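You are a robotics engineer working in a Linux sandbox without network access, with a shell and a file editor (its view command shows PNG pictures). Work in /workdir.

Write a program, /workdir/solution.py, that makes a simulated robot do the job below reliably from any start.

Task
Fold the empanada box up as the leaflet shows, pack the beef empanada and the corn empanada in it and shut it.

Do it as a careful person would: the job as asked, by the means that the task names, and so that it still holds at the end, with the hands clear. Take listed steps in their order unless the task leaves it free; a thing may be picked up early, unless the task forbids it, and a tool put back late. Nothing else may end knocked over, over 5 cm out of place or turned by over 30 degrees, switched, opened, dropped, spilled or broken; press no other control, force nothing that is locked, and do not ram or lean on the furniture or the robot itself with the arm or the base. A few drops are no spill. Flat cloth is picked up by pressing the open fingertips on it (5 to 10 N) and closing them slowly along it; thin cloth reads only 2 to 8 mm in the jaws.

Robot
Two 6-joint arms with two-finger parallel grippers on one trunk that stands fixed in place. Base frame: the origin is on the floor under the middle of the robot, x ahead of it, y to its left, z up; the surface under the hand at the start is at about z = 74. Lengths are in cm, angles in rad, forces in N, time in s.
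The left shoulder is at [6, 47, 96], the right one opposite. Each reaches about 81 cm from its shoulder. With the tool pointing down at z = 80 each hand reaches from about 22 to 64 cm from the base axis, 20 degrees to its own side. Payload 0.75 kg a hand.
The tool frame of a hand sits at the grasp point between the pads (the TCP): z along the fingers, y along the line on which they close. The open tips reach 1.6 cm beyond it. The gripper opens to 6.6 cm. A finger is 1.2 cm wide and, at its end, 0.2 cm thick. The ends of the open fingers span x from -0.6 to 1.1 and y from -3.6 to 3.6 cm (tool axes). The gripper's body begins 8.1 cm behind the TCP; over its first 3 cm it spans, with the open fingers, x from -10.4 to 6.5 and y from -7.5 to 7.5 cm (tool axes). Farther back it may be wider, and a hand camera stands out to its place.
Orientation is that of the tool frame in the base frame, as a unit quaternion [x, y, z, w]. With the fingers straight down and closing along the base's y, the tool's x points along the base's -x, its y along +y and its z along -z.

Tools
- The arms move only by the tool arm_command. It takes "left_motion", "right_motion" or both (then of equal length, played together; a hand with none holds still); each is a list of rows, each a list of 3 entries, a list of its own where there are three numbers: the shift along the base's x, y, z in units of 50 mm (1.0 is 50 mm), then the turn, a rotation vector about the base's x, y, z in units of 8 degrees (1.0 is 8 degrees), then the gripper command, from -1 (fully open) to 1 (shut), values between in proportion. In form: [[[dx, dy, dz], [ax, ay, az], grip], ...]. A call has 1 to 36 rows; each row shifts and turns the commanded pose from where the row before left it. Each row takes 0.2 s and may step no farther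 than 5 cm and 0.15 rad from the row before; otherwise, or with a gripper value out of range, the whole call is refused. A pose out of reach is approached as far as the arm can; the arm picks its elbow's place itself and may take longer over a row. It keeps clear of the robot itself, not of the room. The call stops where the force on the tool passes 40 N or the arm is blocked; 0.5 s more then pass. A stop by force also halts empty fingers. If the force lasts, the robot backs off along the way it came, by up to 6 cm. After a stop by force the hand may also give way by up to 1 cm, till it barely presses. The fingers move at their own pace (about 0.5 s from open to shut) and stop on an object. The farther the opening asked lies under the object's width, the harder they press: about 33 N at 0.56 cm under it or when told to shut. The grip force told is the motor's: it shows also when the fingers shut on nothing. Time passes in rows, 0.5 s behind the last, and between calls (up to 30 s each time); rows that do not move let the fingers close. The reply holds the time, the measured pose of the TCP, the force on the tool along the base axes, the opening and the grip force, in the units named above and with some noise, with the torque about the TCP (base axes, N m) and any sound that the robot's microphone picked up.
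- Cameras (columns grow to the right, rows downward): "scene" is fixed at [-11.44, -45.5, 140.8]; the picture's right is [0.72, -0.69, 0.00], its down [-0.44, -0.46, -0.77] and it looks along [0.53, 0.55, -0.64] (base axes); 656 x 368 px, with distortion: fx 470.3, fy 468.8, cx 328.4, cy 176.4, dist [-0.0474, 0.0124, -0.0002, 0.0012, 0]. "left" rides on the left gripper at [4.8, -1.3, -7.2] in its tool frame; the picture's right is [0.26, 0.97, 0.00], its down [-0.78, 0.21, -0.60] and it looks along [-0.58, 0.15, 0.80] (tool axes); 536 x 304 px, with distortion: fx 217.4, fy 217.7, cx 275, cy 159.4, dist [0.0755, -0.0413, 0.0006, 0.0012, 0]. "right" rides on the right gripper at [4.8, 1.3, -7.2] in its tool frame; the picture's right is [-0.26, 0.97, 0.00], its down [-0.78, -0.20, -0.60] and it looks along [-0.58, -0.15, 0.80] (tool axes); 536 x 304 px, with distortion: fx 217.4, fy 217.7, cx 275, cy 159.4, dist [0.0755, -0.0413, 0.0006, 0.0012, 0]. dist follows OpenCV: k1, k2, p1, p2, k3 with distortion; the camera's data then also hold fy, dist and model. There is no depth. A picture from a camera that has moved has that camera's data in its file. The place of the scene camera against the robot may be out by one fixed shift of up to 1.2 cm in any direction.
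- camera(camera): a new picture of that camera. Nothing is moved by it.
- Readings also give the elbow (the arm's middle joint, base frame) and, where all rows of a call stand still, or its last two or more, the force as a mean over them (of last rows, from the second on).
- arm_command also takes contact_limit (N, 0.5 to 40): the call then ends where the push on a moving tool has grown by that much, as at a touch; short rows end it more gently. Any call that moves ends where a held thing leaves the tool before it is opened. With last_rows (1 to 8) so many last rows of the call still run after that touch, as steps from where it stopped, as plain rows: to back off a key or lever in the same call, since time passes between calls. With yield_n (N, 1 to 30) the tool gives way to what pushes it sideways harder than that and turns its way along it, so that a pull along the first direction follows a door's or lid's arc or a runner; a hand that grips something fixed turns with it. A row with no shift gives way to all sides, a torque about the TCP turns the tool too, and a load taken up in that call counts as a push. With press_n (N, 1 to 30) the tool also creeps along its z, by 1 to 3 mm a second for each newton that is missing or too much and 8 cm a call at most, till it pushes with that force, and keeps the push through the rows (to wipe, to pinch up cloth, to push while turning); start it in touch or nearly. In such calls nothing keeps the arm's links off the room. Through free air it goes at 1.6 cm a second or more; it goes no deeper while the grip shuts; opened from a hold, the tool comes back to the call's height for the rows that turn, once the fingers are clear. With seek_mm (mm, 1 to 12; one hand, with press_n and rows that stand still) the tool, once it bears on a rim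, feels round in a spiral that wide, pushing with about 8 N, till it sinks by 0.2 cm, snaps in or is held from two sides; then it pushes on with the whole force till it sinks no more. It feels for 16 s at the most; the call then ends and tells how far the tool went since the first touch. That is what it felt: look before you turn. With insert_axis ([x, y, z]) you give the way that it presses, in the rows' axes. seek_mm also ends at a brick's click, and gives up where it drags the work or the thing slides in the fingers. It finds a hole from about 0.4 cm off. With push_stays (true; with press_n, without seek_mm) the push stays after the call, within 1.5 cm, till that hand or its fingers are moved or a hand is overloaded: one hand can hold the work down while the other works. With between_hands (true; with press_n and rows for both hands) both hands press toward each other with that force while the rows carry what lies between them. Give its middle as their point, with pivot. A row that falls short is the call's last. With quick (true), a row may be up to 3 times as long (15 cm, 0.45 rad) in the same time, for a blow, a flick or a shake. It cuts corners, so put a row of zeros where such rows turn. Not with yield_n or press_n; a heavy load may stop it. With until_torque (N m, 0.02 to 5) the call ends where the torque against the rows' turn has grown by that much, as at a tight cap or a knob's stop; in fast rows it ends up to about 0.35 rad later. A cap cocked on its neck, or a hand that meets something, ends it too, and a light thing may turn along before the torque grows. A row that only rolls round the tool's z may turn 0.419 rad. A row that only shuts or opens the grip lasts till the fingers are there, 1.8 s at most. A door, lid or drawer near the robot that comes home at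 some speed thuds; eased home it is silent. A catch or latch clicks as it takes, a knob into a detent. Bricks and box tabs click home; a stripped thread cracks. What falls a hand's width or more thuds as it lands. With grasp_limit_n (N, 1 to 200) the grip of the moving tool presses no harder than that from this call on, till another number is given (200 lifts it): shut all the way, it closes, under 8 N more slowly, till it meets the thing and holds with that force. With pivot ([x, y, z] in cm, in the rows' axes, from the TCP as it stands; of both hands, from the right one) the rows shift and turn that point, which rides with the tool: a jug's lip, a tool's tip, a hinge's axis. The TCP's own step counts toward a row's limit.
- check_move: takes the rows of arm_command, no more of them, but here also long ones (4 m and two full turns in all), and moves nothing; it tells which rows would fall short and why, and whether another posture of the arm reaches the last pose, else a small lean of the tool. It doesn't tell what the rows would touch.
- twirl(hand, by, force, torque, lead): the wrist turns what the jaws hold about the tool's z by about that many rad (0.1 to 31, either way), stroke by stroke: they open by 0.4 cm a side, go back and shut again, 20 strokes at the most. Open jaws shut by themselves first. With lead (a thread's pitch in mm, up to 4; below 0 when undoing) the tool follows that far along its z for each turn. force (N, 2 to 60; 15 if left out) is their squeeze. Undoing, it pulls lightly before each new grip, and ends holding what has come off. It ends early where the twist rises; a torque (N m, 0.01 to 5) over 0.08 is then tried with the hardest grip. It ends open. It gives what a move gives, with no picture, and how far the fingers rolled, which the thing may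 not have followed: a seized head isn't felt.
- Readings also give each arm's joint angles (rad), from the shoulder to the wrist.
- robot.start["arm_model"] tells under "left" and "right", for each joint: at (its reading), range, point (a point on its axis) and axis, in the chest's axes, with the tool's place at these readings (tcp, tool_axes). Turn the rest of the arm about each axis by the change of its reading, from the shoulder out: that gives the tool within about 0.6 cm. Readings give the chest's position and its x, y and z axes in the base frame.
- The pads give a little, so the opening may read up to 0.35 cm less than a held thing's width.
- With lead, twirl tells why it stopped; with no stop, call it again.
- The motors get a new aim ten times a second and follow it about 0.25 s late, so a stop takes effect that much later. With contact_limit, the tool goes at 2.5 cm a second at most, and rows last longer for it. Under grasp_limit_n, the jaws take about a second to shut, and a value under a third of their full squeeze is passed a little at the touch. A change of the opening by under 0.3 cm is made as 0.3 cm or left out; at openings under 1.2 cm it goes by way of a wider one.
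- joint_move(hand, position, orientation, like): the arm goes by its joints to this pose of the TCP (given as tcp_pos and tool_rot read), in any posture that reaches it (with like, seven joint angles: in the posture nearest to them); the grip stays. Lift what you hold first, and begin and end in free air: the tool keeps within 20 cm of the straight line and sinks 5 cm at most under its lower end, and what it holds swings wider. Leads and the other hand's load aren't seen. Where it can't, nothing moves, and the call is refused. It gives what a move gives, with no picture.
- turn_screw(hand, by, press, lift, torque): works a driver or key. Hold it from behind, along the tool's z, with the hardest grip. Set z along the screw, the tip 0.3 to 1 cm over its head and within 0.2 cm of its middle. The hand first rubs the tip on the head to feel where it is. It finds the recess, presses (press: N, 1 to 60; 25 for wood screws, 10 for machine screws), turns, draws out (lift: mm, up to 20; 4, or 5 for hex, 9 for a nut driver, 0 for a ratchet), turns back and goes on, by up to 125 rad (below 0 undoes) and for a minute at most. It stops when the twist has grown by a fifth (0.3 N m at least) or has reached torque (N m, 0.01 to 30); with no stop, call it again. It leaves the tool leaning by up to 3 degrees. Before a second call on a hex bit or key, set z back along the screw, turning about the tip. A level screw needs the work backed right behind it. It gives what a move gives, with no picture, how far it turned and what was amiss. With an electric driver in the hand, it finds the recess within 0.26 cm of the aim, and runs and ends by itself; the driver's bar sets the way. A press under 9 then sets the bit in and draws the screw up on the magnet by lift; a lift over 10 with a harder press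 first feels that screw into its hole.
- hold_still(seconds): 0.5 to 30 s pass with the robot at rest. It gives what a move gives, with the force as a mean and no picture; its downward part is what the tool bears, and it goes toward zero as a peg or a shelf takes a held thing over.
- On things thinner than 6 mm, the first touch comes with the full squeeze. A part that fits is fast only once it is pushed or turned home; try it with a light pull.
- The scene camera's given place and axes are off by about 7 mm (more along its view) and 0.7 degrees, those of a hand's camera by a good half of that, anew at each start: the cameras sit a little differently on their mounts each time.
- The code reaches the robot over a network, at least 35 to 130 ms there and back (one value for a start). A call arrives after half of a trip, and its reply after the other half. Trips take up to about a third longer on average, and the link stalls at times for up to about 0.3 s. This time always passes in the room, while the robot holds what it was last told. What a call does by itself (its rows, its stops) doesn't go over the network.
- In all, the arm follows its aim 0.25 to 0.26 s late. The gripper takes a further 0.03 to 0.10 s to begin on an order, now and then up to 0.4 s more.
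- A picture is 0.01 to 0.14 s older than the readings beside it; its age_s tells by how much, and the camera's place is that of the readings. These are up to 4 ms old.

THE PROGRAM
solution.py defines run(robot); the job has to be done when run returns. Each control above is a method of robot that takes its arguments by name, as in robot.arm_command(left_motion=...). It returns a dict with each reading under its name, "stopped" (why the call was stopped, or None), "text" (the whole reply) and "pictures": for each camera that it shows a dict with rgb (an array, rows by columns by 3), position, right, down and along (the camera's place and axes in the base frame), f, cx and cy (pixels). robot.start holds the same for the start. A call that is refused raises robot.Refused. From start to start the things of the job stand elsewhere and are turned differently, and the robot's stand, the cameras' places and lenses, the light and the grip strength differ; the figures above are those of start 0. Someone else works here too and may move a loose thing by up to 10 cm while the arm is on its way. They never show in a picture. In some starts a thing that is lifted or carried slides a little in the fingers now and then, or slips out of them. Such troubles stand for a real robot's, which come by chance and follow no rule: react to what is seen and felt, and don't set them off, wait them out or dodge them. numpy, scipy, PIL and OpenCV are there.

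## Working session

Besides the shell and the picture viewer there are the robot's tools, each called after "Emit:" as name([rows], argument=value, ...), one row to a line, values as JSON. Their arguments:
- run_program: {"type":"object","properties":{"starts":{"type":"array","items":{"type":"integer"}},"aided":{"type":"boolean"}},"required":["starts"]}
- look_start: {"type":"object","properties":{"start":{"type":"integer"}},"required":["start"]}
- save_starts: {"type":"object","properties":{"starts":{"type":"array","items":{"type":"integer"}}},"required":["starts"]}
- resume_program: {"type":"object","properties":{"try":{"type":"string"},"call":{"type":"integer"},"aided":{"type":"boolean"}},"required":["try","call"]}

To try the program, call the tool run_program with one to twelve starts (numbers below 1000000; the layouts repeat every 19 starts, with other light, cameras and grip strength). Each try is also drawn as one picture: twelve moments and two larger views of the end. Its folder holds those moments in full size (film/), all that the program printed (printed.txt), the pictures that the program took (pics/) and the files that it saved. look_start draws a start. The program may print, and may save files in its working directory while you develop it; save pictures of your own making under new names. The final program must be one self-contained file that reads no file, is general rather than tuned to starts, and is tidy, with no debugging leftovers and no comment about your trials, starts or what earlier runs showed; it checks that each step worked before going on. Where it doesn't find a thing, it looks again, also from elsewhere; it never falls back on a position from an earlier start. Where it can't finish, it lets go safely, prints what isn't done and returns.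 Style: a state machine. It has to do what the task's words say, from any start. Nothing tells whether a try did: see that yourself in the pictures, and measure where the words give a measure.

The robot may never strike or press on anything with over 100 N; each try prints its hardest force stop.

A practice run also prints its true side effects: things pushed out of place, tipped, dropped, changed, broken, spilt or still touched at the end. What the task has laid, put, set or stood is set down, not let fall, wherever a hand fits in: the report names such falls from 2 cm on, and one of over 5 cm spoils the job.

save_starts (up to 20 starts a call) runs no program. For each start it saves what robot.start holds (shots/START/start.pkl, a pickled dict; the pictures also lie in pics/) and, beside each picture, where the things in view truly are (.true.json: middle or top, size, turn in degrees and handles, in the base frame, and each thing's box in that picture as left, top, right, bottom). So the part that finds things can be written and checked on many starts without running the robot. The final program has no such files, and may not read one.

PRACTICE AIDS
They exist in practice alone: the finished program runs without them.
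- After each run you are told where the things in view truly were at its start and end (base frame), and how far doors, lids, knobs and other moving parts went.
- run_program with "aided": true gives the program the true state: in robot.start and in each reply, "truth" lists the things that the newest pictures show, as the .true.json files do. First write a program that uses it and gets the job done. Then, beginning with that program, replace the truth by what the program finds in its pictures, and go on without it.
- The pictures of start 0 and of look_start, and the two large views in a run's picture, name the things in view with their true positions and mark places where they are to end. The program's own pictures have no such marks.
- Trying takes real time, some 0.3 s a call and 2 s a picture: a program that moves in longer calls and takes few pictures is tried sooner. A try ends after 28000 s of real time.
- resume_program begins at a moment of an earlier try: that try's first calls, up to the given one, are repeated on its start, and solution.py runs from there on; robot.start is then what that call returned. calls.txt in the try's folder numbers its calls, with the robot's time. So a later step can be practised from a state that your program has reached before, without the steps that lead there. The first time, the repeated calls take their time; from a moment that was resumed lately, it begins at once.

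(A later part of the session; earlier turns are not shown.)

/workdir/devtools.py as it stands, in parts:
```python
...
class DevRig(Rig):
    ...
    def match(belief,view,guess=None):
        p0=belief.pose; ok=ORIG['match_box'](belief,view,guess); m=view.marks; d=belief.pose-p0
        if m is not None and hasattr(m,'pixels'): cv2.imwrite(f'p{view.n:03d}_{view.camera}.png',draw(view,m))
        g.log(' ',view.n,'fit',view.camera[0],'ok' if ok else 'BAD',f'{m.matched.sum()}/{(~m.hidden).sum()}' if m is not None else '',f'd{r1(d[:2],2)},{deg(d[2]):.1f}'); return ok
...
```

```bash
cd /workdir && cat src/c_motion.py; cat /tmp/rolls.py; cat devtools.py
```

```text
# ---------------------------------------------------------------- moving

FULL_SQUEEZE = 200


class Trouble(Exception):
    """A step did not go as it should."""


class NoWay(Trouble):
    """A hand cannot get there; nothing has been moved."""


class Path:
    """True tool poses, one per row, each with a jaw gap and the force that the tool is to exert."""

    def __init__(self, arm, origin=ZERO, axes=np.eye(3)):
        self.arm, self.origin, self.axes, self.keys = arm, origin, axes, []
        p, R = arm.aim()
        self.p, self.R = (p - origin) @ axes, axes.T @ R
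        self.gap, self.push, self.pivot = arm.gap, arm.push @ axes, arm.pivot

    def put(self, point, R, pivot=None, gap=None, push=None):
        """One row that puts `pivot` (tool frame), where the push acts, at `point`."""
        self.pivot = self.pivot if pivot is None else pivot
        self.gap = self.gap if gap is None else gap
        self.push = self.push if push is None else vec(push)
        self.p, self.R = point - R @ self.pivot, R
        self.keys.append((self.origin + self.axes @ self.p, self.axes @ R, self.gap,
                          self.axes @ self.push, self.pivot))
        return self

    def to(self, point=None, R=None, pivot=None, gap=None, push=None, step=2.5, twist=0.1, rows=1):
        """A straight line of the pivot, with an even turn and an even change of the push."""
        pivot = self.pivot if pivot is None else pivot
        start, axes, force = self.p + self.R @ pivot, self.R, self.push
        shift = ZERO if point is None else point - start
        rotation = ZERO if R is None else rotvec(R @ axes.T)
        more = ZERO if push is None else vec(push) - force
        rows = int(np.ceil(max(rows, norm(shift) / step, norm(rotation) / twist)))
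        for share in np.arange(1, rows + 1) / rows:
            self.put(start + share * shift, turn(share * rotation) @ axes, pivot, gap, force + share * more)
        return self

    def by(self, shift, **options):
        return self.to(self.p + self.R @ self.pivot + shift, **options)


class Arm:
    """Turns true poses into rows, making up for the joints' friction, sag and softness."""

    def __init__(self, hand, belief):
        self.hand, self.belief = hand, belief
        self.gap, self.push, self.pivot, self.mounted, self.view = OPEN, ZERO, TIP, False, None
        self.unsure = False  # after a stop the commanded pose is only known roughly
        self.felt = ZERO  # how far from its believed place this hand has felt the box to be

    def read(self, reply):
        self.read_p = vec(reply[self.hand + '_tcp_pos'])
        self.read_R = Rotation.from_quat(reply[self.hand + '_tool_rot']).as_matrix()
        self.q = inverse(self.hand, self.read_p, self.read_R)
        listed = np.delete(vec(reply[self.hand + '_joint angles']), 2)
        if not np.abs(self.q - listed).max() < 0.02:
            self.q = listed
        self.opening, self.force = reply[self.hand + '_opening'], vec(reply[self.hand + '_ft_force'])

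    def pose(self):
        return self.belief.tool(self.hand, self.q)

    def point(self, pivot=TIP):
        p, R = self.pose()
        return p + R @ pivot

    def holds_card(self):
        return 0.08 < self.opening < 0.5

    def aim(self):
        return self.belief.tool(self.hand, self.aim_q)

    def lag(self, q):
        """How far the joints sag, and how far friction holds them back."""
        weight = gravity_torques(self.hand, q)
        return (-weight * vec(0, 0.0029, 0.0024, 0.013, 0.027, 0),
                vec(0.0045, 0.003 + 0.0013 * abs(weight[1]), 0.0075, 0.0025, 0.0018, 0.004))

    def settle(self, commanded=None):
        """Aim at where the arm now is; `commanded` is the pose that the robot holds, if that has changed."""
        self.commanded = self.commanded if commanded is None else commanded
        self.aim_q, self.push = self.q, ZERO
        sag, band = self.lag(self.q)
        lead = np.nan_to_num(inverse(self.hand, *self.commanded) - self.q) - sag
        self.friction = np.clip(lead / band, -1, 1)
        self.rest = lead - band * self.friction

    def row(self, p, R, gap, push, pivot):
        """Shift and turn of the commanded pose that bring the tool to this true pose with this push."""
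        self.key = p, R, gap, push, pivot
        q = self.belief.joints(self.hand, p, R)
        moved = q - self.aim_q
        self.friction = np.clip(self.friction + moved / 0.001, -1, 1)
        self.rest = self.rest * np.exp(-np.abs(moved) / 0.02)
        sag, band = self.lag(q)
        p, R, points, axes = linkage(self.hand, q)
        torques = np.cross(axes, p + R @ pivot - points) @ push / 100
        p, R = linkage(self.hand, q + sag + band * self.friction + self.rest + torques / JOINT_STIFFNESS)[:2]
        shift, rotation = p - self.commanded[0], rotvec(R @ self.commanded[1].T)
        self.commanded, self.aim_q, self.gap, self.push, self.pivot = (p, R), q, gap, push, pivot
        return shift, rotation, 1 - 2 * gap / OPEN


class Rig:
    """The robot's two arms and three cameras."""

    def __init__(self, robot):
        self.robot, self.belief, self.room, self.wary = robot, Belief(), Room(), True
        self.clicks, self.squeeze, self.dead_ends = 0, FULL_SQUEEZE, []
        self.setbacks = defaultdict(list)  # for each kind of step and part, the stances in which it went wrong
        self.arms = {hand: Arm(hand, self.belief) for hand in SIGN}
        self.left, self.right = self.arms['left'], self.arms['right']
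        self.read(robot.start)
        for arm in self.arms.values():
            arm.settle((arm.read_p, arm.read_R))

    def read(self, reply):
        self.reply = reply
        self.clicks += sum(line.count('click') for line in reply['text'].splitlines() if 'heard' in line)
        for arm in self.arms.values():
            arm.read(reply)

    def view(self, camera, picture=None):
        view = View(picture or self.robot.camera(camera=camera)['pictures'][camera])
        view.camera = camera
        if camera in self.arms:
            arm = self.arms[camera]
            view.joints, view.mount = arm.q, (arm.read_R.T @ view.R, (view.t - arm.read_p) @ arm.read_R)
        self.hide_hands(view)
        if self.room.table is not None:
            R, eye = self.belief.camera(view)
            pixels = np.indices(view.light.shape)[::-1].reshape(2, -1).T
            view.backdrop = self.room.bare_table(eye, view.rays(pixels, R)).reshape(view.light.shape)
        return view

    def hide_hands(self, view):
        """Blank out the parts of a view that show the robot's hands."""
        R, t = self.belief.camera(view)
        mask = np.zeros(view.light.shape, np.uint8)
        for arm in self.arms.values():
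            p, axes = arm.pose()
            if arm.hand == view.camera:
                for side in (1, -1):
                    corners = (FINGER_HULL + arm.opening / 2 * EY) * [1, side, 1]
                    pixels = view.project(p + corners @ axes.T, R, t)[0]
                    cv2.fillConvexPoly(mask, cv2.convexHull(pixels.round().astype(np.int32)), 1)
            else:
                pixels, depth = view.project(hand_balls(p, axes, arm.opening), R, t)
                for pixel, distance, radius in zip(pixels, depth, RADII):
                    if distance > 2 * radius:
                        size = int(view.focal[0] * radius / distance)
                        cv2.circle(mask, pixel.round().astype(int).tolist(), size, 1, -1)
        view.blank_out(mask)

    def path(self, arm):
        """A new path for this arm, in the box frame."""
        origin, axes = on_table(self.belief.pose)
        return Path(arm, origin + axes @ arm.felt, axes)

    def on_box(self, point):
        origin, axes = on_table(self.belief.pose)
        return (point - origin) @ axes

    def play(self, *paths, holding=False):
        """Play paths together; raises Trouble where one is out of reach or is cut short.

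        Card that leaves the fingers ends the paths only if a hand was meant to be `holding` it.
        """
        length = max(len(path.keys) for path in paths)
        keys = {path.arm: path.keys + path.keys[-1:] * (length - len(path.keys)) for path in paths}
        for arm, own in keys.items():
            q = self.belief.joints(arm.hand, *(vec([key[k] for key in own]) for k in (0, 1)), sag=False)
            if joint_margin(q, JOINT_SPARE).min() < 0:
                raise NoWay(f'out of the {arm.hand} arm\'s reach')
        for _ in range(6):
            pressing = {arm: arm.key for arm in self.arms.values() if arm not in keys and arm.push.any()}
            done = self.send(keys)
            if done is None:
                return
            for arm in self.arms.values() if self.reply['stopped'] else keys:
                arm.settle(linkage(arm.hand, arm.q + arm.lag(arm.q)[0])[:2])
                arm.unsure = True
            if holding or 'left the tool' not in (self.reply['stopped'] or ''):
                break
            keys, length = {arm: own[done:] for arm, own in keys.items()}, length - done
            keys.update({arm: [key] * length for arm, key in pressing.items()})
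        raise Trouble(self.reply['stopped'] or 'a move fell short')

    def send(self, keys):
        """Command the arms through these keys; None if all went well, else how many were done."""
        rows, numbers = {arm.hand + '_motion': [] for arm in keys}, []
        for number, moment in enumerate(zip(*keys.values())):
            steps = [arm.row(*key) for arm, key in zip(keys, moment)]
            parts = 1 + int(max(max(norm(shift) / 4.8, norm(rotation) / 0.143) for shift, rotation, _ in steps))
            numbers += [number] * parts
            for motion, (shift, rotation, grip) in zip(rows.values(), steps):
                motion += [[(shift / 5 / parts).tolist(), (deg(rotation) / 8 / parts).tolist(), float(grip)]] * parts
        for first in range(0, len(numbers), 36):
            motions = {name: motion[first:first + 36] for name, motion in rows.items()}
            self.read(self.robot.arm_command(**motions, grasp_limit_n=self.squeeze))
            if self.reply['stopped'] or 'out of reach' in self.reply['text']:
                row = re.search(r'row (\d+)', self.reply['stopped'] or '')
                return numbers[min(first + (int(row[1]) - 1 if row else 35), len(numbers) - 1)]
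        return None

    def miss(self, arm):
        """How far an arm's pivot is from where it is meant to be, in the box frame."""
        p, R = arm.aim()
        return (arm.point(arm.pivot) - p - R @ arm.pivot) @ turn_z(self.belief.pose[2])

    def feel_on(self, arm, way, slack, steps=3):
        """Let a pushing tool go on along `way` till something holds it up, and shift its paths by as much."""
        before = arm.felt
        for _ in range(steps):
            more = min(self.miss(arm) @ way - slack, 0.5)
            if more < 0.07:
                return
            arm.felt = arm.felt + more * way
            self.play(self.path(arm).by(more * way, rows=2).to(rows=2))
        if self.miss(arm) @ way - slack > 0.07:
            arm.felt = before

    def wait(self, seconds):
        self.read(self.robot.hold_still(seconds=seconds))

    def jump(self, arm, q):
        """A move by the joints through free air, which also fixes the commanded pose."""
        p, R = linkage(arm.hand, q)[:2]
        self.read(self.robot.joint_move(hand=arm.hand, position=p.tolist(), like=np.insert(q, 2, 0).tolist(),
                                        orientation=Rotation.from_matrix(R).as_quat().tolist()))
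        arm.settle((p, R))
        arm.unsure = False

    def clearance(self, points):
        """Distance of points from the table, the things on it and the standing parts of the box."""
        gaps = np.minimum(self.room.clearance(points), points[..., 2] - TABLE)
        if self.belief.has_box:
            gaps = np.minimum(gaps, cKDTree(standing_points(self.belief.angles)).query(self.on_box(points))[0])
        return gaps

    def leeway(self, arm, joints, gap):
        """The least gap between a hand at these joint angles and the things round it or the other arm."""
        other = self.arms[OTHER[arm.hand]]
        balls = vec([hand_balls(*self.belief.tool(arm.hand, q), gap) for q in joints])
        gaps = self.clearance(balls)
        balls = np.concatenate([balls, [forearm_balls(arm.hand, q) for q in joints]], 1)
        others = np.concatenate([hand_balls(*other.pose(), other.gap), forearm_balls(other.hand, other.q)])
        radii = np.concatenate([RADII, [3.3] * 4])
        return min((gaps - RADII).min(), apart(balls, radii, others[None], radii).min())

    def travel(self, arm, p, R, gap=OPEN, pivot=TIP):
        """Through free air to a tool pose in the base frame, by the lowest way that keeps clear."""
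        (p0, R0), best, arm.felt = arm.aim(), None, ZERO
        for rise, drop in ((0, 0), (3, 3), (0, 8), (8, 0), (8, 8), (14, 14), (20, 20)):
            level = max(p0[2] + rise, p[2] + drop)
            stops = vec([arm.aim_q, self.belief.joints(arm.hand, vec(*p0[:2], level if rise else p0[2]), R0),
                         self.belief.joints(arm.hand, vec(*p[:2], level if drop else p[2]), R),
                         self.belief.joints(arm.hand, p, R)])
            if joint_margin(stops[1:], JOINT_SPARE).min() < 0:
                continue
            joints = np.concatenate([np.linspace(a, b, 2 + int(np.abs((b - a) * [18, 18, 14, 9, 9, 8]).max()))[1:]
                                     for a, b in zip(stops, stops[1:]) if np.abs(b - a).max() > 0.02]
                                    + [stops[-1:]])
            leeway = min(self.leeway(arm, joints, max(gap, arm.gap)), 2.5)
            if best is None or leeway > best[0] + 0.3:
                best = leeway, joints
            if leeway >= 2.2:
                break
        if best is None or best[0] < min(0, self.leeway(arm, [arm.aim_q], max(gap, arm.gap)) - 0.3):
            raise NoWay(f'no free way for the {arm.hand} hand')
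        path = Path(arm)
        for q in best[1]:
            there, axes = self.belief.tool(arm.hand, q)
            path.put(there + axes @ pivot, axes, pivot, gap, ZERO)
        self.play(path)
        if arm.unsure or np.abs((arm.q - arm.aim_q) * [1.5, 1.5, 1.2, 1, 1, 1]).max() > 0.022:
            self.jump(arm, arm.aim_q)
            self.play(Path(arm).to(p + R @ pivot, R, rows=2))

    def approach(self, arm, point, R, pivot, gap):
        """Travel till `pivot` is at a point of the box frame, if need be by way of the parking place."""
        origin, axes = on_table(self.belief.pose)
        goal = origin + axes @ (point - R @ pivot), axes @ R, gap, pivot
        try:
            self.travel(arm, *goal)
        except NoWay:
            park(self, arm)
            self.travel(arm, *goal)
import glob,re,sys
for d in sorted(sum((glob.glob(f'/workdir/runs/{p}_*') for p in sys.argv[1:]),[])):
    st={}; rows=None
    def flush():
        if rows and len(rows)>1: print(d.split('/')[-1].replace('start',''),' '.join(rows))
    for l in open(d+'/log.txt'):
        for k,v in re.findall(r' (F|T|I|S\+|S-|Ef\+|Ef-)=(-?[\d.]+)',l): st[k]=round(float(v))
        if l.startswith('JOB') or l.startswith('=='):
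            flush(); rows=None
        if l.startswith('JOB FrontRoll'): rows=[f"S{st['S+']},{st['S-']} E{st['Ef+']},{st['Ef-']} T{st['T']} I{st['I']}"]; n=0
        if rows is not None:
            m=re.match(r'\d+ CHECK_BOX err\[(.*?), (.*?)\]',l)
            if m: err=m[2]
            m=re.match(r'\d+ perform .*?F\[(-?\d+),(-?\d+),(-?\d+)\]',l)
            if m:
                if n==0: rows.append(f'dy{err} F{st["F"]}|')
                n+=1
                if n in(1,2,3,4,5,6,7,8): rows.append(f"{max(st['Ef+'],st['Ef-'])}/{m[3]}")
                if 'click' in l: rows.append(f'CLICK{n}')
            if l.startswith('!!') and len(rows)>1: rows.append('!!')
    flush()
"development only: logging, snapshots, truth"
import sys,os,glob,pickle,types,time,re,traceback
def load(parts=None):
    m=types.ModuleType('sol'); sys.modules['sol']=m
    for f in sorted(glob.glob('/workdir/src/[a-y]_*.py')): exec(compile(open(f).read(),f,'exec'),m.__dict__)
    return m
S=load(); globals().update({k:v for k,v in S.__dict__.items() if not k.startswith('__')})
TN={'front':'front wall','top':'wall top','inner':'inner wall','back':'back wall','lid':'lid','flap':'lid flap','side+':'right side','side-':'left side','front ear+':'right front ear','front ear-':'left front ear','back ear+':'right back ear','back ear-':'left back ear','wing+':'right lid wing','wing-':'left lid wing'}
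SH={'front':'F','top':'T','inner':'I','back':'B','lid':'L','flap':'Fl','side+':'S+','side-':'S-','front ear+':'Ef+','front ear-':'Ef-','back ear+':'Eb+','back ear-':'Eb-','wing+':'W+','wing-':'W-'}
r1=lambda x,n=1:np.round(np.asarray(x,float),n).tolist()
class Spy:
    "wraps the robot: counts calls, keeps the newest truth, logs"
    def __init__(s,robot,n=0): s._r=robot; s.n=n; s.start=robot.start; s.Refused=robot.Refused; s.T={}; s.last={}; s.t=0; s.f=open('log.txt','w'); s.note(robot.start); s.tag=''; s.t=0
    def note(s,r):
        s.fresh={t['name']:t for t in r.get('truth',[]) or []}; s.T.update(s.fresh); s.t=r.get('time_s',s.t)
    def log(s,*a): print(*a,file=s.f,flush=True)
    def ang(s,n): return s.T.get('empanada box '+TN[n],{}).get('now',0)
    def pose(s): b=s.T['empanada box']; return b['centre'][0],b['centre'][1],rad(b['yaw'])
    def state(s,names=None):
        b=s.fresh.get('empanada box'); o=f"{b['centre'][0]},{b['centre'][1]},{b['yaw']:.0f}"+(f" z{b['centre'][2]-74.15:.1f}" if b['centre'][2]>74.25 else '')+(f" t{b['tilt']}" if b['tilt'] else '') if b else 'box?'
        last=s.last; now={n:(lambda a:round(a,1) if abs(a)<6 and abs(a)>0.45 else round(a))(s.fresh['empanada box '+t]['now']) for n,t in TN.items() if 'empanada box '+t in s.fresh}
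        s.last={**last,**now}; return o+' '+' '.join(f'{SH[n]}={a}' for n,a in now.items() if a!=last.get(n,0))
    def __getattr__(s,k):
        def call(**kw):
            r=getattr(s._r,k)(**kw); s.n+=1; s.note(r); return r
        return call
def sheet(ims,cols,path='/workdir/v/a.png'):
    h,w=ims[0].shape[:2]; ims=[cv2.resize(i,(w,h)) for i in ims]
    while len(ims)%cols: ims.append(np.zeros_like(ims[0]))
    cv2.imwrite(path,np.vstack([np.hstack(ims[i:i+cols]) for i in range(0,len(ims),cols)]))
def draw(view,m,sc=1):
    im=cv2.resize(view.rgb[...,::-1].astype(np.uint8),None,fx=sc,fy=sc,interpolation=cv2.INTER_CUBIC)
    if m is not None:
        for uv,k,ok,h in zip(m.pixels,m.kind,m.matched,m.hidden):
            if ok or not h: cv2.circle(im,tuple(np.round((uv+0.5)*sc-0.5).astype(int).tolist()),1,[(0,255,0),(255,255,0),(255,0,255)][k] if ok else (0,0,255),-1)
    return im
def light(view):
    if view is None: return None
    v=View.__new__(View); v.__dict__.update({k:view.__dict__[k] for k in ('R','t','focal','centre','size','covered','mount','camera','joints')}); return v
class DevRig(Rig):
    def __init__(s,robot,n=0):
        s.spy=Spy(robot,n); super().__init__(s.spy); s.log=s.spy.log; s.keep=True
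    def play(s,*paths,tag='',**kw):
        err=None
        try: super().play(*paths,**kw)
        except Trouble as e: err=e
        if isinstance(err,NoWay):
            for p in paths:
                q=s.belief.joints(p.arm.hand,vec([k[0] for k in p.keys]),vec([k[1] for k in p.keys]),sag=False); m=joint_margin(q); k=m.argmin(); s.log('NOWAY',p.arm.hand,k,len(m),r1(q[k],2),r1(p.keys[k][0]))
        o=f'{s.spy.n} {tag or sys._getframe(1).f_code.co_name}'
        if o.endswith('travel') and not err: return
        for p in paths:
            a=p.arm; P,R=a.pose(); P2,R2=a.aim(); e=(P+R@a.pivot-P2-R2@a.pivot)@p.axes
            o+=f" |{a.hand[0]} e{r1(e,2)} {deg(norm(rotvec(R@R2.T))):.1f} F{r1(vec(s.reply[a.hand+'_ft_force'])@p.axes,0)}".replace('.0,',',').replace('.0]',']').replace(', ',',')+(f" o{a.opening}/{s.reply[a.hand+'_finger_force']:.0f}" if a.opening<6.5 and a.opening>0.03 else '')
        ex=[l for l in s.reply['text'].split('\n') if l and not l.startswith(('time_s','left_','right_','chest','left joints','right joints','stops so far'))]
        s.log(o,'|',s.spy.state(),*ex,*([f'TROUBLE {err}'] if err else []))
        if err: raise err
    def send(s,keys):
        d=super().send(keys)
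        if d is not None: s.log(s.spy.n,'STOP at key',d,s.reply['stopped'],s.spy.state())
        return d
    def wait(s,t): super().wait(t); s.log(s.spy.n,'wait',s.spy.state())
    def jump(s,arm,q): s.log(s.spy.n,'JUMP',arm.hand,r1(arm.q-q,3)); super().jump(arm,q)
    def view(s,camera,picture=None):
        if picture is None:
            picture=s.robot.camera(camera=camera)['pictures'][camera]
        v=super().view(camera,picture); v.n=s.spy.n
        pickle.dump(dict(pic=picture,camera=camera,joints=getattr(v,'joints',None),mount=getattr(v,'mount',None),belief=s.belief,room=s.room,hands={h:(a.q,a.opening) for h,a in s.arms.items()},truth=s.spy.fresh,T=s.spy.T),open(f'v{v.n:03d}_{camera}.pkl','wb'))
        cv2.imwrite(f'p{v.n:03d}_{camera}.png',picture['rgb'][:,:,::-1])
        return v
    def errors(s):
        b=s.belief; t=s.spy.T.get('empanada box')
        if not t: return f'box{r1(b.pose[:2])},{deg(b.pose[2]):.0f} '+' '.join(f'{SH[n]}~{b.angle(n):.0f}' for n in TN if abs(b.angle(n))>4)
        return f"err{r1(b.pose[:2]-t['centre'][:2])},{deg(wrap(b.pose[2]-rad(t['yaw']))):.1f} "+' '.join(f'{SH[n]}~{b.angle(n):.0f}({s.spy.ang(n):.0f})' for n in TN if abs(b.angle(n)-s.spy.ang(n))>4)

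ORIG={k:getattr(S,k) for k in ('match_box','inspect','check_box','move_box','find_pastries','survey')}
def hook(g):
    def match(belief,view,guess=None):
        p0=belief.pose; ok=ORIG['match_box'](belief,view,guess); m=view.marks; d=belief.pose-p0
        if m is not None and hasattr(m,'pixels'): cv2.imwrite(f'p{view.n:03d}_{view.camera}.png',draw(view,m))
        g.log(' ',view.n,'fit',view.camera[0],'ok' if ok else 'BAD',f'{m.matched.sum()}/{(~m.hidden).sum()}' if m is not None else '',f'd{r1(d[:2],2)},{deg(d[2]):.1f}'); return ok
    def told(name):
        def call(rig,*a):
            t=time.process_time()
            try: return ORIG[name](rig,*a)
            finally: g.log(g.spy.n,name.upper(),g.errors(),'|',g.spy.state(),f'cpu{time.process_time()-t:.0f}')
        return call
    def move(rig,h,route):
        g.log(f'MOVE {h.hand} {"press" if h.pressed else "grip"} {r1(h.point)} to {r1(route[-1][:2])},{deg(route[-1][2]):.0f} in {len(route)}'); return ORIG['move_box'](rig,h,route)
    def past(rig,view):
        f=ORIG['find_pastries'](rig,view); g.log(' ',view.n,'pastries',[(r1(p[:2]),round(deg(p[2]))) for p in f],'true',[(t['centre'],t['yaw']) for n,t in g.spy.fresh.items() if n.endswith('empanada')]); return f
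    S.match_box=match; S.move_box=move; S.find_pastries=past
    for k in ('inspect','check_box','survey'): setattr(S,k,told(k))
class Halt(BaseException): pass
class DevPacker(Packer):
    def __init__(s,robot,resume=None,stop=None,rig=None):
        S.Rig=lambda r:(rig or DevRig)(r,resume[1] if resume else 0); super().__init__(robot); g=s.rig; hook(g); s.snaps={}; s.stop=stop
        if resume:
            s.snaps={k:v for k,v in pickle.load(open(glob.glob(f'/workdir/runs/{resume[0]}*')[0]+'/snaps.pkl','rb')).items() if k<=resume[1]}
            own,rg=pickle.loads(s.snaps[resume[1]]); s.__dict__.update(own); g.spy.T=rg.pop('T'); g.__dict__.update(rg); g.left,g.right=g.arms['left'],g.arms['right']; g.read(robot.start)
            for a in g.arms.values(): a.felt=ZERO; g.jump(a,a.aim_q)
    def snap(s):
        g=s.rig
        for a in g.arms.values(): a.view=light(a.view)
        s.snaps[g.spy.n]=pickle.dumps(({k:v for k,v in s.__dict__.items() if k not in('rig','snaps','stop')},dict(T=g.spy.T,**{k:getattr(g,k) for k in ('belief','room','wary','clicks','squeeze','arms')})))
        pickle.dump(s.snaps,open('snaps.pkl','wb'))
    def step(s):
        s.rig.log(f'== {s.rig.spy.n} {s.state} t={s.rig.spy.t:.0f} wall={time.time()-T0:.0f} cpu={time.process_time():.0f}'); s.snap()
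        if s.stop and s.stop(s): raise Halt
        try: return super().step()
        except (Trouble,GiveUp) as e: s.rig.log(f'!! {s.state}: {type(e).__name__} {e} @',*(f.name for f in traceback.extract_tb(e.__traceback__)[2:])); raise
    def choose(s,jobs,*a):
        t=time.process_time(); r=super().choose(jobs,*a); hand,way,hold,job=r; b=s.rig.belief
        s.rig.log(f'JOB {type(job).__name__} {job.name} {job.stance(s.rig,b.pose)[0]:.2f} {hand} {way} hold',hold and (r1(hold.spot[:2]),hold.lean),f'at {r1(b.pose[:2])},{deg(b.pose[2]):.0f} cpu{time.process_time()-t:.0f}'); return r
T0=time.time()
def nearest(robot,cands):
    def d(c):
        rg=pickle.loads(pickle.load(open(glob.glob(f'/workdir/runs/{c[0]}*')[0]+'/snaps.pkl','rb'))[c[1]])[1]
        return sum(norm(a.read_p-robot.start[h+'_tcp_pos']) for h,a in rg['arms'].items())
    return min(cands,key=d)
def drive(robot,resume=None,stop=None,rig=None,fix=None):
    if isinstance(resume,list): resume=nearest(robot,resume); print(resume)
    p=DevPacker(robot,resume,stop,rig); fix and fix(p)
    try: p.run()
    except Halt: pass
    except Exception: p.rig.log(traceback.format_exc()); raise
    p.rig.log(f'END {p.state} t={p.rig.spy.t:.0f} wall={time.time()-T0:.0f} cpu={time.process_time():.0f}'); return p
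```

```bash
cd /workdir && python3 /tmp/rolls.py 066 070 071 076; sed -n '/JOB FrontRoll/,/^== /p' runs/076_start22*/log.txt | head -60 | cut -c1-260
```

```text
066_11 S74,74 E72,72 T49 I22 dy0.3 F90| 102/3 111/2 101/3 101/1 96/2 97/5 95/7 90/6
066_11 S81,81 E80,80 T35 I70 dy0.2 F90| 92/1 89/-1 92/1 90/-1 91/2 89/4 89/6 89/4 !!
066_11 S82,82 E81,81 T37 I74 dy0.3 F91| 94/2 90/-0 93/1 89/-1 92/0 89/2 89/5 89/4
066_11 S81,81 E80,80 T32 I72 dy0.2 F91| 94/3 89/-2 91/1 89/-1 90/1 89/2 89/5 90/16
066_11 S81,81 E80,80 T31 I73 dy0.2 F88| 90/3 89/-2 90/1 89/1 90/0 89/3 89/5 90/11
066_11 S82,82 E81,81 T35 I72 dy0.1 F90| 93/3 89/-1 91/1 89/1 90/1 89/3 89/2 89/-3
066_14 S76,76 E72,72 T65 I10 dy-0.1 F88| 103/0 113/2 105/3 104/2 95/1 96/3 91/2 90/-2 CLICK12
066_17 S74,74 E73,72 T66 I10 dy0.4 F92| 109/0 118/11 108/1 111/3 97/2 98/4 92/2 90/5 CLICK12
066_2 S75,75 E72,72 T63 I9 dy0.3 F87| 102/5 112/2 98/2 100/3 91/2 91/2 89/3 90/5 CLICK12
066_3 S74,81 E73,72 T66 I9 dy-0.5 F86| 102/2 113/5 100/1 101/3 91/0 93/2 89/2 90/9 CLICK12
066_7 S74,74 E72,73 T66 I11 dy-0.2 F82| 97/4 110/1 92/3 95/1 88/1 89/5 89/4 90/7 CLICK12
070_11 S76,76 E72,72 T56 I21 dy0.3 F86| 99/2 107/2 95/3 91/-1 90/2 89/2 89/3 89/2 CLICK12
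071_11 S76,83 E72,72 T63 I10 dy0.2 F86| 101/2 108/-1 92/3 93/-0 89/-0 90/4 89/3 90/7 CLICK12
071_13 S73,74 E72,72 T62 I14 dy0.0 F86| 102/1 113/3 100/2 104/2 92/2 95/4 89/3 90/6 CLICK12
071_15 S76,74 E73,72 T65 I12 dy-0.2 F83| 98/4 111/1 90/0 93/2 89/-0 91/4 89/4 90/4 CLICK15
071_16 S74,75 E73,72 T62 I10 dy0.2 F82| 95/3 110/1 92/3 95/2 89/3 89/4 89/3 90/5 CLICK12
071_17 S74,75 E73,72 T64 I11 dy0.5 F91| 107/3 117/6 113/4 114/8 105/4 103/6 93/4 90/4 CLICK12
071_18 S75,74 E73,72 T62 I12 dy0.3 F82| 96/4 110/0 94/2 95/-0 89/1 89/4 89/4 90/6 CLICK15
071_4 S74,75 E71,72 T65 I11 dy0.3 F87| 102/1 110/-0 94/2 97/-1 90/1 91/3 89/4 90/6 CLICK12
071_8 S75,74 E72,72 T66 I11 dy-0.0 F91| 107/2 116/2 108/3 106/5 96/2 97/4 91/3 90/7 CLICK12
076_22 S71,74 E72,72 T63 I13 dy-0.2 F94| 112/2 123/9 116/3 117/22 112/3 111/17 110/32 109/8 !!
076_22 S78,82 E78,81 T62 I29 dy-1.4 F96| 132/6 150/0 150/3 156/6 154/2 158/7 164/6 171/24
076_29 S73,74 E72,72 T62 I15 dy-0.3 F89| 106/3 114/4 106/1 105/6 100/1 100/6 92/3 90/5 CLICK15
076_32 S75,75 E71,73 T62 I13 dy0.6 F91| 107/3 115/3 102/2 103/4 92/1 92/1 89/3 90/-2 CLICK12
076_33 S76,76 E72,72 T63 I12 dy0.5 F83| 97/2 106/1 89/2 90/-0 89/1 89/4 89/3 90/4 CLICK15
076_36 S73,75 E72,72 T65 I12 dy0.5 F83| 98/3 111/2 95/2 98/-0 88/2 89/4 89/4 90/6 CLICK12
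076_37 S74,76 E72,72 T65 I10 dy0.2 F86| 101/4 109/-1 91/1 91/3 89/1 91/3 89/4 90/6 CLICK12
JOB FrontRoll front 0.46 left (0, 0, 1, 38) hold ([0.0, 5.0], 31) at [33.1, 20.1],180 cpu7
364 JUMP right [0.003, 0.01, -0.029, 0.0, 0.012, 0.003]
  367 fit r BAD 18/35 d[0.0, 0.0],0.0
  368 fit s BAD 115/195 d[0.0, 0.0],0.0
368 CHECK_BOX err[0.1, -0.1],-0.8 I~7(13) L~53(48) S+~77(71) S-~82(74) | 33.0,20.2,-179  cpu0
!! front: Moved the box is not where it was @ front do run call check_box
369 let_go |r e[0.03,0.07,0.16] 0.4 F[4,8,-2] | 33.0,20.2,-179 
== 370 front t=1194 wall=1908 cpu=144
JOB FrontRoll front 0.49 left (0, 0, 1, 38) hold ([0.0, 5.0], 31) at [33.3, 19.9],181 cpu6
  376 fit r BAD 16/37 d[0.0, 0.0],0.0
  377 fit s ok 109/179 d[-0.09, -0.23],-0.7
377 CHECK_BOX err[0.2, -0.5],-1.1 T~67(63) I~7(13) L~53(48) S+~77(71) S-~82(74) | 33.0,20.2,-179  cpu0
378 take_hold |r e[0.16,0.17,-0.04] 0.3 F[1,7,10] | 33.0,20.3,-179 L=42
379 take_hold |r e[0.29,0.41,-0.09] 1.7 F[-1,-7,20] | 32.8,20.0,-179 
380 take_hold |r e[0.3,0.39,-0.09] 1.7 F[1,5,24] | 32.8,20.0,-179 
  382 fit l ok 39/61 d[-0.05, 0.12],-1.0
382 CHECK_BOX err[0.4, -0.2],-2.1 T~67(63) I~8(13) L~53(42) S+~77(71) S-~82(74) | 32.8,20.0,-179  cpu0
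383 touch_down |l e[-0.05,-0.02,0.03] 0.5 F[3,-1,7] | 32.8,20.0,-179 
384 perform |l e[-0.04,0.08,0.1] 0.3 F[1,-7,2] | 32.8,20.0,-179 F=94 T=48 S+=73 S-=76 Ef+=112 Ef-=110
385 perform |l e[0.26,0.08,0.44] 0.9 F[5,-8,9] o4.81/0 | 32.8,20.0,-179 F=96 T=50 I=23 S+=77 S-=77 Ef+=123 Ef-=123
386 perform |l e[0.17,0.18,0.14] 0.6 F[-1,-3,3] o4.88/2 | 32.8,20.0,-179 F=95 T=53 I=16 Ef+=116 Ef-=116
387 perform |l e[0.13,-0.06,0.58] 0.9 F[13,-13,22] o4.81/0 | 32.8,20.0,-179 T=47 I=33 S+=79 S-=79 Ef+=117 Ef-=117
388 perform |l e[0.02,0.12,0.05] 0.3 F[-3,-3,3] o4.9/2 | 32.8,20.0,-179 F=93 T=56 I=17 S+=80 S-=80 Ef+=112 Ef-=111
389 perform |l e[0.08,0.03,0.33] 0.3 F[8,-9,17] o4.58/2 | 32.9,19.9,-179 F=92 T=53 I=37 S+=83 S-=83 Ef+=111
390 perform |l e[0.05,-0.01,0.83] 0.5 F[13,-13,32] o4.34/3 | 32.9,19.9,-179 T=50 I=47 S+=85 S-=85 Ef+=110 Ef-=110
391 STOP at key 4 stopped in row 5 (left hand): the force on the tool passed its limit at 41 N (the readings are from after the stop); the commanded pose is now the measured one 32.9,19.9,-179 F=91 T=48 I=55 S+=86 S-=86 Ef+=109 Ef-=109
391 perform |l e[-0,-0,0] 0.0 F[-2,-1,8] o4.14/9 | 32.9,19.9,-179  stopped in row 5 (left hand): the force on the tool passed its limit at 41 N (the readings are from after the stop); the commanded pose is now the measured one TROUBLE stopped in row 5 (left ha
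!! front: Trouble stopped in row 5 (left hand): the force on the tool passed its limit at 41 N (the readings are from after the stop); the commanded pose is now the measured one @ front do run perform play play play
392 let_go |l e[0.05,0.03,-0.25] 0.6 F[0,-1,-3] o6.14/0 | 32.9,19.3,-180 F=53 T=62 I=29 L=43 S+=78 S-=82 Ef+=78 Ef-=81
393 let_go |r e[-0.27,-0.14,-0.37] 0.6 F[3,8,-2] | 32.9,19.3,-180 
394 JUMP left [-0.011, -0.005, 0.017, 0.002, -0.013, -0.013]
397 JUMP right [-0.017, -0.007, 0.025, 0.017, -0.024, -0.02]
== 399 front t=1270 wall=2027 cpu=155
JOB FrontRoll front 0.50 left (0, 0, 1, 38) hold ([-2.0, 5.0], 31) at [33.2, 19.1],180 cpu6
  407 fit r ok 24/27 d[-0.12, 0.09],0.2
  408 fit s ok 131/192 d[0.03, -0.02],-0.3
408 CHECK_BOX err[0.2, -0.1],0.2 L~53(43) Ef+~72(78) Ef-~72(81) | 32.9,19.3,-180  cpu0
409 take_hold |r e[0.33,-0.1,-0.05] 0.4 F[-1,-1,9] | 32.9,19.3,-180 L=44
410 take_hold |r e[0.37,-0.08,-0.08] 0.4 F[-3,-8,16] | 32.9,19.3,-180 F=52
411 take_hold |r e[0.38,-0.1,-0.12] 0.6 F[2,6,24] | 32.9,19.2,-180 
  413 fit l ok 54/75 d[-0.12, -1.39],0.2
413 CHECK_BOX err[0.1, -1.4],0.4 L~53(44) Ef+~72(78) Ef-~72(81) | 32.9,19.2,-180  cpu0
414 touch_down |l e[0.03,-0.04,-0.04] 0.5 F[1,-3,8] | 32.9,19.2,-180 
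415 perform |l e[0.14,-0.99,-0.37] 1.0 F[8,-17,6] | 32.9,19.2,-180 F=96 T=50 I=25 S-=76 Ef+=132 Ef-=127
416 perform |l e[-0.01,-0.23,0.01] 0.3 F[1,-7,0] o4.94/2 | 32.9,19.1,-179 F=106 T=47 I=23 S+=67 S-=67 Ef+=150 Ef-=150
417 perform |l e[-0.06,-0.24,0.05] 0.3 F[-2,-5,3] o4.97/3 | 32.9,19.1,-179 S+=66 S-=66
418 perform |l e[0.25,-0.27,-0.18] 0.6 F[6,-8,6] o4.69/2 | 32.9,19.1,-179 F=108 T=53 S+=65 S-=65 Ef+=156 Ef-=156
419 perform |l e[0.19,-0.12,-0.13] 0.3 F[-2,-5,2] o5.08/3 | 32.9,19.1,-179 T=50 S+=64 S-=64 Ef+=154 Ef-=154
420 perform |l e[0.19,-0.24,-0.08] 0.6 F[5,-8,7] o4.58/2 | 32.9,19.1,-179 T=54 S+=63 Ef+=158 Ef-=158
421 perform |l e[0.12,-0.37,-0.23] 0.5 F[3,-7,6] o4.3/2 | 33.0,19.1,-179 F=109 T=65 I=26 S+=62 S-=62 Ef+=164 Ef-=164
422 perform |l e[-0.08,-0.37,0.65] 0.5 F[3,-7,24] o3.17/18 | 33.0,19.1,-179 F=112 T=86 I=36 S+=58 S-=58 Ef+=171 Ef-=171
423 perform |l e[-0.11,-0.62,0.71] 0.8 F[11,-15,28] o3.71/20 | 33.0,19.1,-179 F=108 T=89 I=39 S+=61 S-=63 Ef+=170
424 perform |l e[-0.11,0.02,0.84] 0.4 F[5,-6,18] o3.1/28 | 33.0,19.1,-179 F=102 T=97 I=40 Ef+=169 Ef-=169
425 perform |l e[-0.14,-0.42,0.93] 0.4 F[6,-12,20] o2.53/30 | 33.0,19.0,-179 F=95 T=105 I=42 S-=64 Ef+=166 Ef-=167
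426 perform |l e[-0.17,-0.35,0.74] 0.8 F[8,-12,22] o2.74/33 | 33.0,19.0,-179 F=96 T=97 I=50 Ef-=166
427 perform |l e[-0.16,-0.73,0.83] 0.7 F[2,-7,16] o2.18/27 | 33.0,19.0,-179 F=90 T=95 I=62 Ef+=162 Ef-=163
428 perform |l e[-0.17,-0.89,0.83] 1.1 F[4,-11,22] o1.96/26 | 33.0,19.0,-179 F=88 T=94 I=66 Ef+=160 Ef-=160
429 perform |l e[-0.22,-0.7,0.69] 0.9 F[9,-14,22] o2.0/27 | 33.0,19.0,-179 F=97 T=67 I=94 Ef-=161
430 perform |l e[-0.23,-1.41,0.75] 1.5 F[2,-13,19] o0.67/25 | 33.0,19.0,-179 F=94 I=117 S+=62 S-=66 Ef+=113 Ef-=114
431 perform |l e[-0.22,-1.46,0.7] 1.8 F[4,-15,21] o0.67/24 | 33.0,19.0,-179 F=90 T=69 I=115 Ef+=110 Ef-=111
```

```bash
cd /workdir && sed -n 150,390p src/f_steps.py | cut -c1-170 | sed -n 1,130p; sed -n 1,110p src/a_geom.py
```

```text
class Fold(EdgeLift):
    """Gets a finger under a side that has been started and folds it over, so that it springs back to upright."""

    OVER = 136

    def __init__(self, name, angles):
        super().__init__(name, WIDTH[INDEX[name]], (-5.7, 0, 5.7), (22,))
        self.outcome, self.watched = {name: 82}, [name]
        self.bent_end = np.sign(angles[INDEX['back ear' + name[-1]]] - angles[INDEX['front ear' + name[-1]]])
        self.prepare(holds_on(lying_flat(angles, ('floor', 'front', 'back', 'lid')),
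                              standing_points(*(with_angle(angles, name, a) for a in (30, 90, self.OVER)))))

    def load(self, way, spots):
        y, pushed = spots[:, 1], self.at(way, 0, 0)[1]
        tipping = np.select([y > 12.15, y > 7.65, y < -7.65], [12.15 - pushed, 7.65 - pushed, pushed + 7.65])
        pinning_ear = (y * self.bent_end > 1) & (y < 13)
        return np.max([0.7 * super().load(way, spots), 10 * tipping, 100 * pinning_ear], 0)

    def keys(self, way):
        R, pivot = self.tool(way)
        points = (self.at(way, self.width + 0.8, 0), self.on(way, 70, self.width + 2),
                  self.on(way, self.OVER, self.width - 1, 0.3))
        return [(point - R @ pivot, R, OPEN) for point in points]

    def perform(self, rig, arm, holder, way):
        self.touch_down(rig, arm, way)
        radius = self.width - 1.1

        def sweep(path, angles):
            for degrees in angles:
                path.put(self.on(way, degrees, radius + np.interp(degrees, (15, 60), (0.6, 0)), 0.2), path.R,
                         push=(2 + 8 * (degrees / 176)**2) * self.along(degrees + 90))
            return path

        path = rig.path(arm).to(self.at(way, self.width - 0.5, 0.1), push=-2 * self.out, rows=6)
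        rig.play(sweep(path, [7, 12, *np.linspace(19, self.OVER, 14)]).to(rows=2))
        rig.wait(CREASING)
        path = sweep(rig.path(arm), np.linspace(self.OVER - 10, 100, 4))
        rig.play(path.to(self.on(way, 65, radius + 0.5, 0.3), push=ZERO, rows=3).by(4 * UP))


class Twist(Job):
    """Grips a panel that stands free and twists it round its crease.

    The fingertips go to `spot` of the flat blank; they point along `down`, slanted toward the crease.
    The closing jaws themselves bend the panel as far as FROM.
    """

    FROM, LOOSE = 0, 3.0

    def __init__(self, name, angles, spot, down, slants, holds):
        self.name, self.angles, self.spot, self.down = name, angles, vec(*spot, HALF), down
        self.outcome, self.watched = {name: 0.59 * self.OVER}, [name]
        self.now = max(deg(angles[INDEX[name]]), self.FROM)
        self.sweep = np.linspace(self.now, self.OVER, 7)
        self.ways = [(slant, side) for slant in slants for side in (1, -1)]
        self.prepare(holds_on(lying_flat(angles, holds), standing_points(*map(self.state, self.sweep))))

    def state(self, degrees):
        return with_angle(self.angles, self.name, degrees)

    def like(self, way):
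        return -abs(way[0] - self.ways[0][0]) / 100

    def load(self, way, spots):
        return 2 * norm(spots - self.grip(way, 90)[0], axis=1)

    def grip(self, way, degrees):
        """The fingertips' place and the tool's axes with the panel at this angle."""
        (slant, side), i = way, INDEX[self.name]
        R, t = panel_frames(self.state(degrees))
        fingers = np.cos(rad(slant)) * self.down - np.sin(rad(slant)) * OUT[i]
        return R[i] @ self.spot + t[i], R[i] @ tool_axes(fingers, side * UP)

    def hover(self, way):
        point, R = self.grip(way, self.now)
        return point - 5 * R[:, 2], R, TIP, OPEN

    def keys(self, way):
        grips = [self.hover(way)[:2], *(self.grip(way, a) for a in self.sweep), self.leave(way)]
        return [(point - R @ TIP, R, 3) for point, R in grips]

    def leave(self, way):
        point, R = self.grip(way, 0.6 * self.OVER)
        return point - 5 * R[:, 2], R

    def perform(self, rig, arm, holder, way):
        def turning(start, end):
            path = rig.path(arm)
            for degrees in np.linspace(start, end, 2 + int(abs(end - start) / 7))[1:]:
                path.put(*self.grip(way, degrees))
            return path

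        point, R = self.grip(way, self.now)
        rig.play(rig.path(arm).to(point - 3.5 * R[:, 2], R, TIP).to(point, step=1.2).to(gap=0, rows=5).to(rows=2))
        if not arm.holds_card():
            raise Trouble(f'the {self.name} is not in the fingers')
        rig.play(turning(self.now, self.OVER), holding=True)
        rig.wait(CREASING)
        rig.play(turning(self.OVER, 0.6 * self.OVER).to(gap=self.LOOSE, rows=4).to(*self.leave(way), step=1.5))


class Ear(Twist):
    """Folds an ear of a standing side in: a front one to spring against its wall, a back one to stand square."""

    def __init__(self, name, angles):
        self.OVER, high, out = (122, 1.9, 2.9) if 'front' in name else (150, 2.7, 3.7)
        i, side = INDEX[name], PARENT[INDEX[name]]
        spot = HINGE[side] + HINGE[i, 1] * EY + high * OUT[side] + out * OUT[i]
        super().__init__(name, with_angle(angles, NAMES[side], 87), spot[:2], -OUT[side], (0, 15, -15),
                         TRAY_FLAT + ('lid',))


class WingTwist(Twist):
    """Bends a wing of the raised lid."""

    FROM, OVER = 32, 128

    def __init__(self, name, angles):
        super().__init__(name, angles, (9.2 * OUT[INDEX[name], 0], 22.3), -EY, (45, 33, 57), ('floor',))
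        self.watched += ['lid', 'flap']


class FlapTwist(Job):
    """Grips the flap of the raised lid, bends it, and draws the back wall up by it.

    A stop is the back wall's angle, the lid's slope and the flap's angle; the hand rests at every other one.
    """

    STOPS = ((0, 25, 65), (0, 14, 100), (0, 50, 35), (78, 85, 22), (40, 76, 28))
import copy
import re
from collections import Counter, defaultdict

import cv2
import numpy as np
from scipy.sparse import coo_matrix
from scipy.sparse.csgraph import dijkstra
from scipy.spatial import cKDTree
from scipy.spatial.distance import cdist
from scipy.spatial.transform import Rotation

# ---------------------------------------------------------------- geometry (cm, rad, N)

TABLE = 74.0
rad, deg, norm = np.radians, np.degrees, np.linalg.norm


def vec(*values):
    return np.array(values[0] if len(values) == 1 else values, float)


EX, EY, UP = np.eye(3)
ZERO = np.zeros(3)


def turn(rotvec):
    return Rotation.from_rotvec(rotvec).as_matrix()


def rotvec(matrix):
    return Rotation.from_matrix(matrix).as_rotvec()


def turn_z(angle):
    return turn(np.multiply.outer(angle, UP))


def turn_y(angle):
    return turn(np.multiply.outer(angle, EY))


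def wrap(angle):
    return (angle + np.pi) % (2 * np.pi) - np.pi


def unit(v):
    return v / (norm(v, axis=-1, keepdims=True) + 1e-12)


def apply(matrices, vectors):
    return np.einsum('...ij,...j->...i', matrices, vectors)


def tool_axes(along, closing):
    """Tool orientation with the fingers along `along`, closing as near to `closing` as can be."""
    z = unit(vec(along))
    y = unit(closing - z * np.dot(closing, z))
    return np.column_stack([np.cross(y, z), y, z])


def leaning(toward, degrees):
    """Direction of fingers that point down and, by so many degrees, toward a level direction."""
    return np.sin(rad(degrees)) * unit(vec(toward)) - np.cos(rad(degrees)) * UP


# ---------------------------------------------------------------- the arms

SIGN = {'left': -1.0, 'right': 1.0}
UPPER_ARM, FOREARM, HAND_LENGTH, ELBOW_BEND = 30.586, 30.0, 19.98, 0.1962
JOINT_LOW = vec(-3.0, -1.75, 0.1, -2.9, 0.2, -2.98)
JOINT_HIGH = vec(3.0, 1.19, 3.0, 2.9, 2.15, 2.98)
JOINT_SPARE = vec(0.1, 0.03, 0.05, 0.2, 0.1, 0.14)
JOINT_STIFFNESS = vec(50, 265, 227, 78, 37, 10.4)
OPEN = 6.6
TIP = vec(0.35, 0, 1.78)


def finger(side, gap=OPEN):
    """The end of one finger's inner face in the tool frame."""
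    return TIP + side * gap / 2 * EY


def shoulder(hand):
    return vec(6.01, -47 * SIGN[hand], 96.0)


def linkage(hand, q):
    """Tool position and orientation, and a point and the direction of each joint's axis."""
    s, base = SIGN[hand], shoulder(hand)
    waist = turn_z(s * q[0])
    elbow = base + waist @ turn_y(q[1] + ELBOW_BEND)[:, 2] * UPPER_ARM
    forearm = waist @ turn_y(q[1] + q[2])
    wrist = elbow + forearm[:, 2] * FOREARM
    rolled = forearm @ turn_z(s * q[3])
    tool = rolled @ turn_y(q[4]) @ turn_z(s * q[5])
    points = vec(base, base, elbow, wrist, wrist, wrist)
    axes = vec(s * UP, waist[:, 1], waist[:, 1], s * forearm[:, 2], rolled[:, 1], s * tool[:, 2])
    return wrist + tool[:, 2] * HAND_LENGTH, tool, points, axes


def inverse(hand, p, R):
    """Joint angles for tool poses (any number of them); NaN where the wrist is out of reach."""
    s = SIGN[hand]
    w = p - R[..., 2] * HAND_LENGTH - shoulder(hand)
    heading, level = np.arctan2(w[..., 1], w[..., 0]), np.hypot(w[..., 0], w[..., 1])
    span, slope = np.hypot(level, w[..., 2]), np.arctan2(level, w[..., 2])
    with np.errstate(invalid='ignore'):
        upper = slope - np.arccos((UPPER_ARM**2 + span**2 - FOREARM**2) / (2 * UPPER_ARM * span))
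        fore = slope + np.arccos((FOREARM**2 + span**2 - UPPER_ARM**2) / (2 * FOREARM * span))
```

```bash
cd /workdir && cat runs/075_start36*/printed.txt | cut -c1-200; ls runs/075_start36*/; sed -n 1,5p runs/075_start36*/calls.txt; grep -n -i "stop" runs/075_start36*/calls.txt | head -20 | cut -c1-220
```

```text
sides: stopped in row 23 (left hand): the force on the tool passed its limit at 40 N (the readings are from after the stop); the commanded pose is now the measured one
front: stopped in row 4 (right hand): the force on the tool passed its limit at 40 N (the readings are from after the stop); the commanded pose is now the measured one
front: stopped in row 9 (left hand): the force on the tool passed its limit at 43 N (the readings are from after the stop); the commanded pose is now the measured one
front: the box is not where it was
front: stopped in row 2 (right hand): the force on the tool passed its limit at 48 N (the readings are from after the stop); the commanded pose is now the measured one
front: the box is not where it was
front: stopped in row 16 (right hand): the force on the tool passed its limit at 44 N (the readings are from after the stop); the commanded pose is now the measured one
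front: the box is not where it was
front: stopped in row 16 (right hand): the force on the tool passed its limit at 62 N (the readings are from after the stop); the commanded pose is now the measured one
Not done: lock the front wall, lift the lid, fold the wings, fold the flap, raise the back wall, pack the empanadas, shut the box
calls.txt
film
film.png
pics
printed.txt
solution.py
1 1.4 s joint_move
2 4.2 s joint_move
3 4.3 s camera
4 17.1 s arm_command
5 17.2 s camera
```

```bash
cd /workdir && cat > /tmp/rolls2.py <<'E'
import glob,re,sys
for d in sorted(sum((glob.glob(f'/workdir/runs/{p}_*') for p in sys.argv[1:]),[])):
    rows=None
    def flush():
        if rows and len(rows)>1: print(d.split('/')[-1].replace('start',''),' '.join(rows))
    for l in open(d+'/log.txt'):
        if l.startswith('JOB') or l.startswith('=='):
            flush(); rows=None
        if l.startswith('JOB FrontRoll'): rows=['']; n=0; fit=''
        if rows is not None:
            m=re.match(r'\s+\d+ fit (\w) (\w+) (\S+) d\[(.*?), (.*?)\]',l)
            if m: fit=f'{m[1]}{m[2]}{m[3]} d{m[5]}'
            m=re.match(r'\d+ perform \|\w e\[(.*?),(.*?),(.*?)\].*?F\[(-?\d+),(-?\d+),(-?\d+)\]',l)
            if m:
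                if n==0: rows.append(fit)
                n+=1
                if n in(2,4,6,7,8): rows.append(f"{m[3]}/{m[6]}")
    flush()
E
python3 /tmp/rolls2.py 066 070 071 076
```

```text
066_11  sok114/178 d-0.27 0.42/2 0.19/1 0.01/5 -0.09/7 -0.08/6
066_11  lok37/57 d0.14 -0.01/-1 -0.04/-1 -0.15/4 -0.15/6 -0.19/4
066_11  lok41/56 d-0.01 -0.08/-0 -0.16/-1 -0.21/2 -0.29/5 -0.39/4
066_11  lok42/57 d-0.17 -0.03/-2 -0.03/-1 -0.12/2 -0.12/5 0.56/16
066_11  lok41/60 d-0.03 -0.07/-2 -0.16/1 -0.27/3 -0.33/5 0.25/11
066_11  sok118/157 d-0.12 -0.12/-1 -0.22/1 -0.32/3 -0.71/2 -0.24/-3
066_14  lok59/74 d-0.27 0.47/2 0.32/2 0/3 -0.16/2 -0.05/-2
066_17  lok48/62 d-0.1 0.46/11 0.21/3 -0.17/4 -0.31/2 -0.02/5
066_2  lok49/65 d-0.08 0.29/2 0.04/3 0/2 -0.19/3 0.03/5
066_3  lok46/62 d-0.68 0.3/5 -0.06/3 -0.15/2 -0.33/2 -0/9
066_7  lok55/78 d0.1 0.33/1 0.08/1 -0.06/5 -0.14/4 0.13/7
070_11  lok49/66 d0.02 0.3/2 -0/-1 -0.08/2 -0.32/3 -0.15/2
071_11  lok52/64 d0.05 0.12/-1 -0.04/-0 -0.08/4 -0.22/3 0.02/7
071_13  lok45/72 d-0.26 0.38/3 0.23/2 -0.11/4 -0.25/3 0/6
071_15  sBAD81/170 d0.0 0.12/1 0.02/2 -0.09/4 -0.17/4 -0.04/4
071_16  lok51/73 d0.4 0.3/1 0.1/2 0.01/4 -0.08/3 0.02/5
071_17  sok184/255 d-0.14 0.54/6 0.53/8 0.33/6 -0.36/4 -0.17/4
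071_18  lok47/70 d0.06 0.38/0 0.15/-0 0.08/4 -0.1/4 -0.07/6
071_4  sok135/143 d-0.07 0.34/-0 0.1/-1 -0/3 -0.24/4 0.05/6
071_8  lok39/64 d-0.11 0.42/2 0.12/5 -0.09/4 -0.28/3 -0.02/7
076_22  lok39/61 d0.12 0.44/9 0.58/22 0.33/17 0.83/32 0/8
076_22  lok54/75 d-1.39 0.01/0 -0.18/6 -0.08/7 -0.23/6 0.65/24
076_29  lok48/63 d0.04 0.37/4 0.35/6 -0.01/6 -0.16/3 0.03/5
076_32  lok45/66 d0.1 0.34/3 0.03/4 -0.1/1 -0.16/3 -0.03/-2
076_33  lok49/67 d0.21 0.12/1 0.07/-0 -0.09/4 -0.26/3 -0.05/4
076_36  lok30/43 d0.12 0.43/2 0.14/-0 -0.02/4 -0.05/4 0.12/6
076_37  sok142/149 d-0.06 0.18/-1 -0.06/3 -0.14/3 -0.3/4 0.02/6
```

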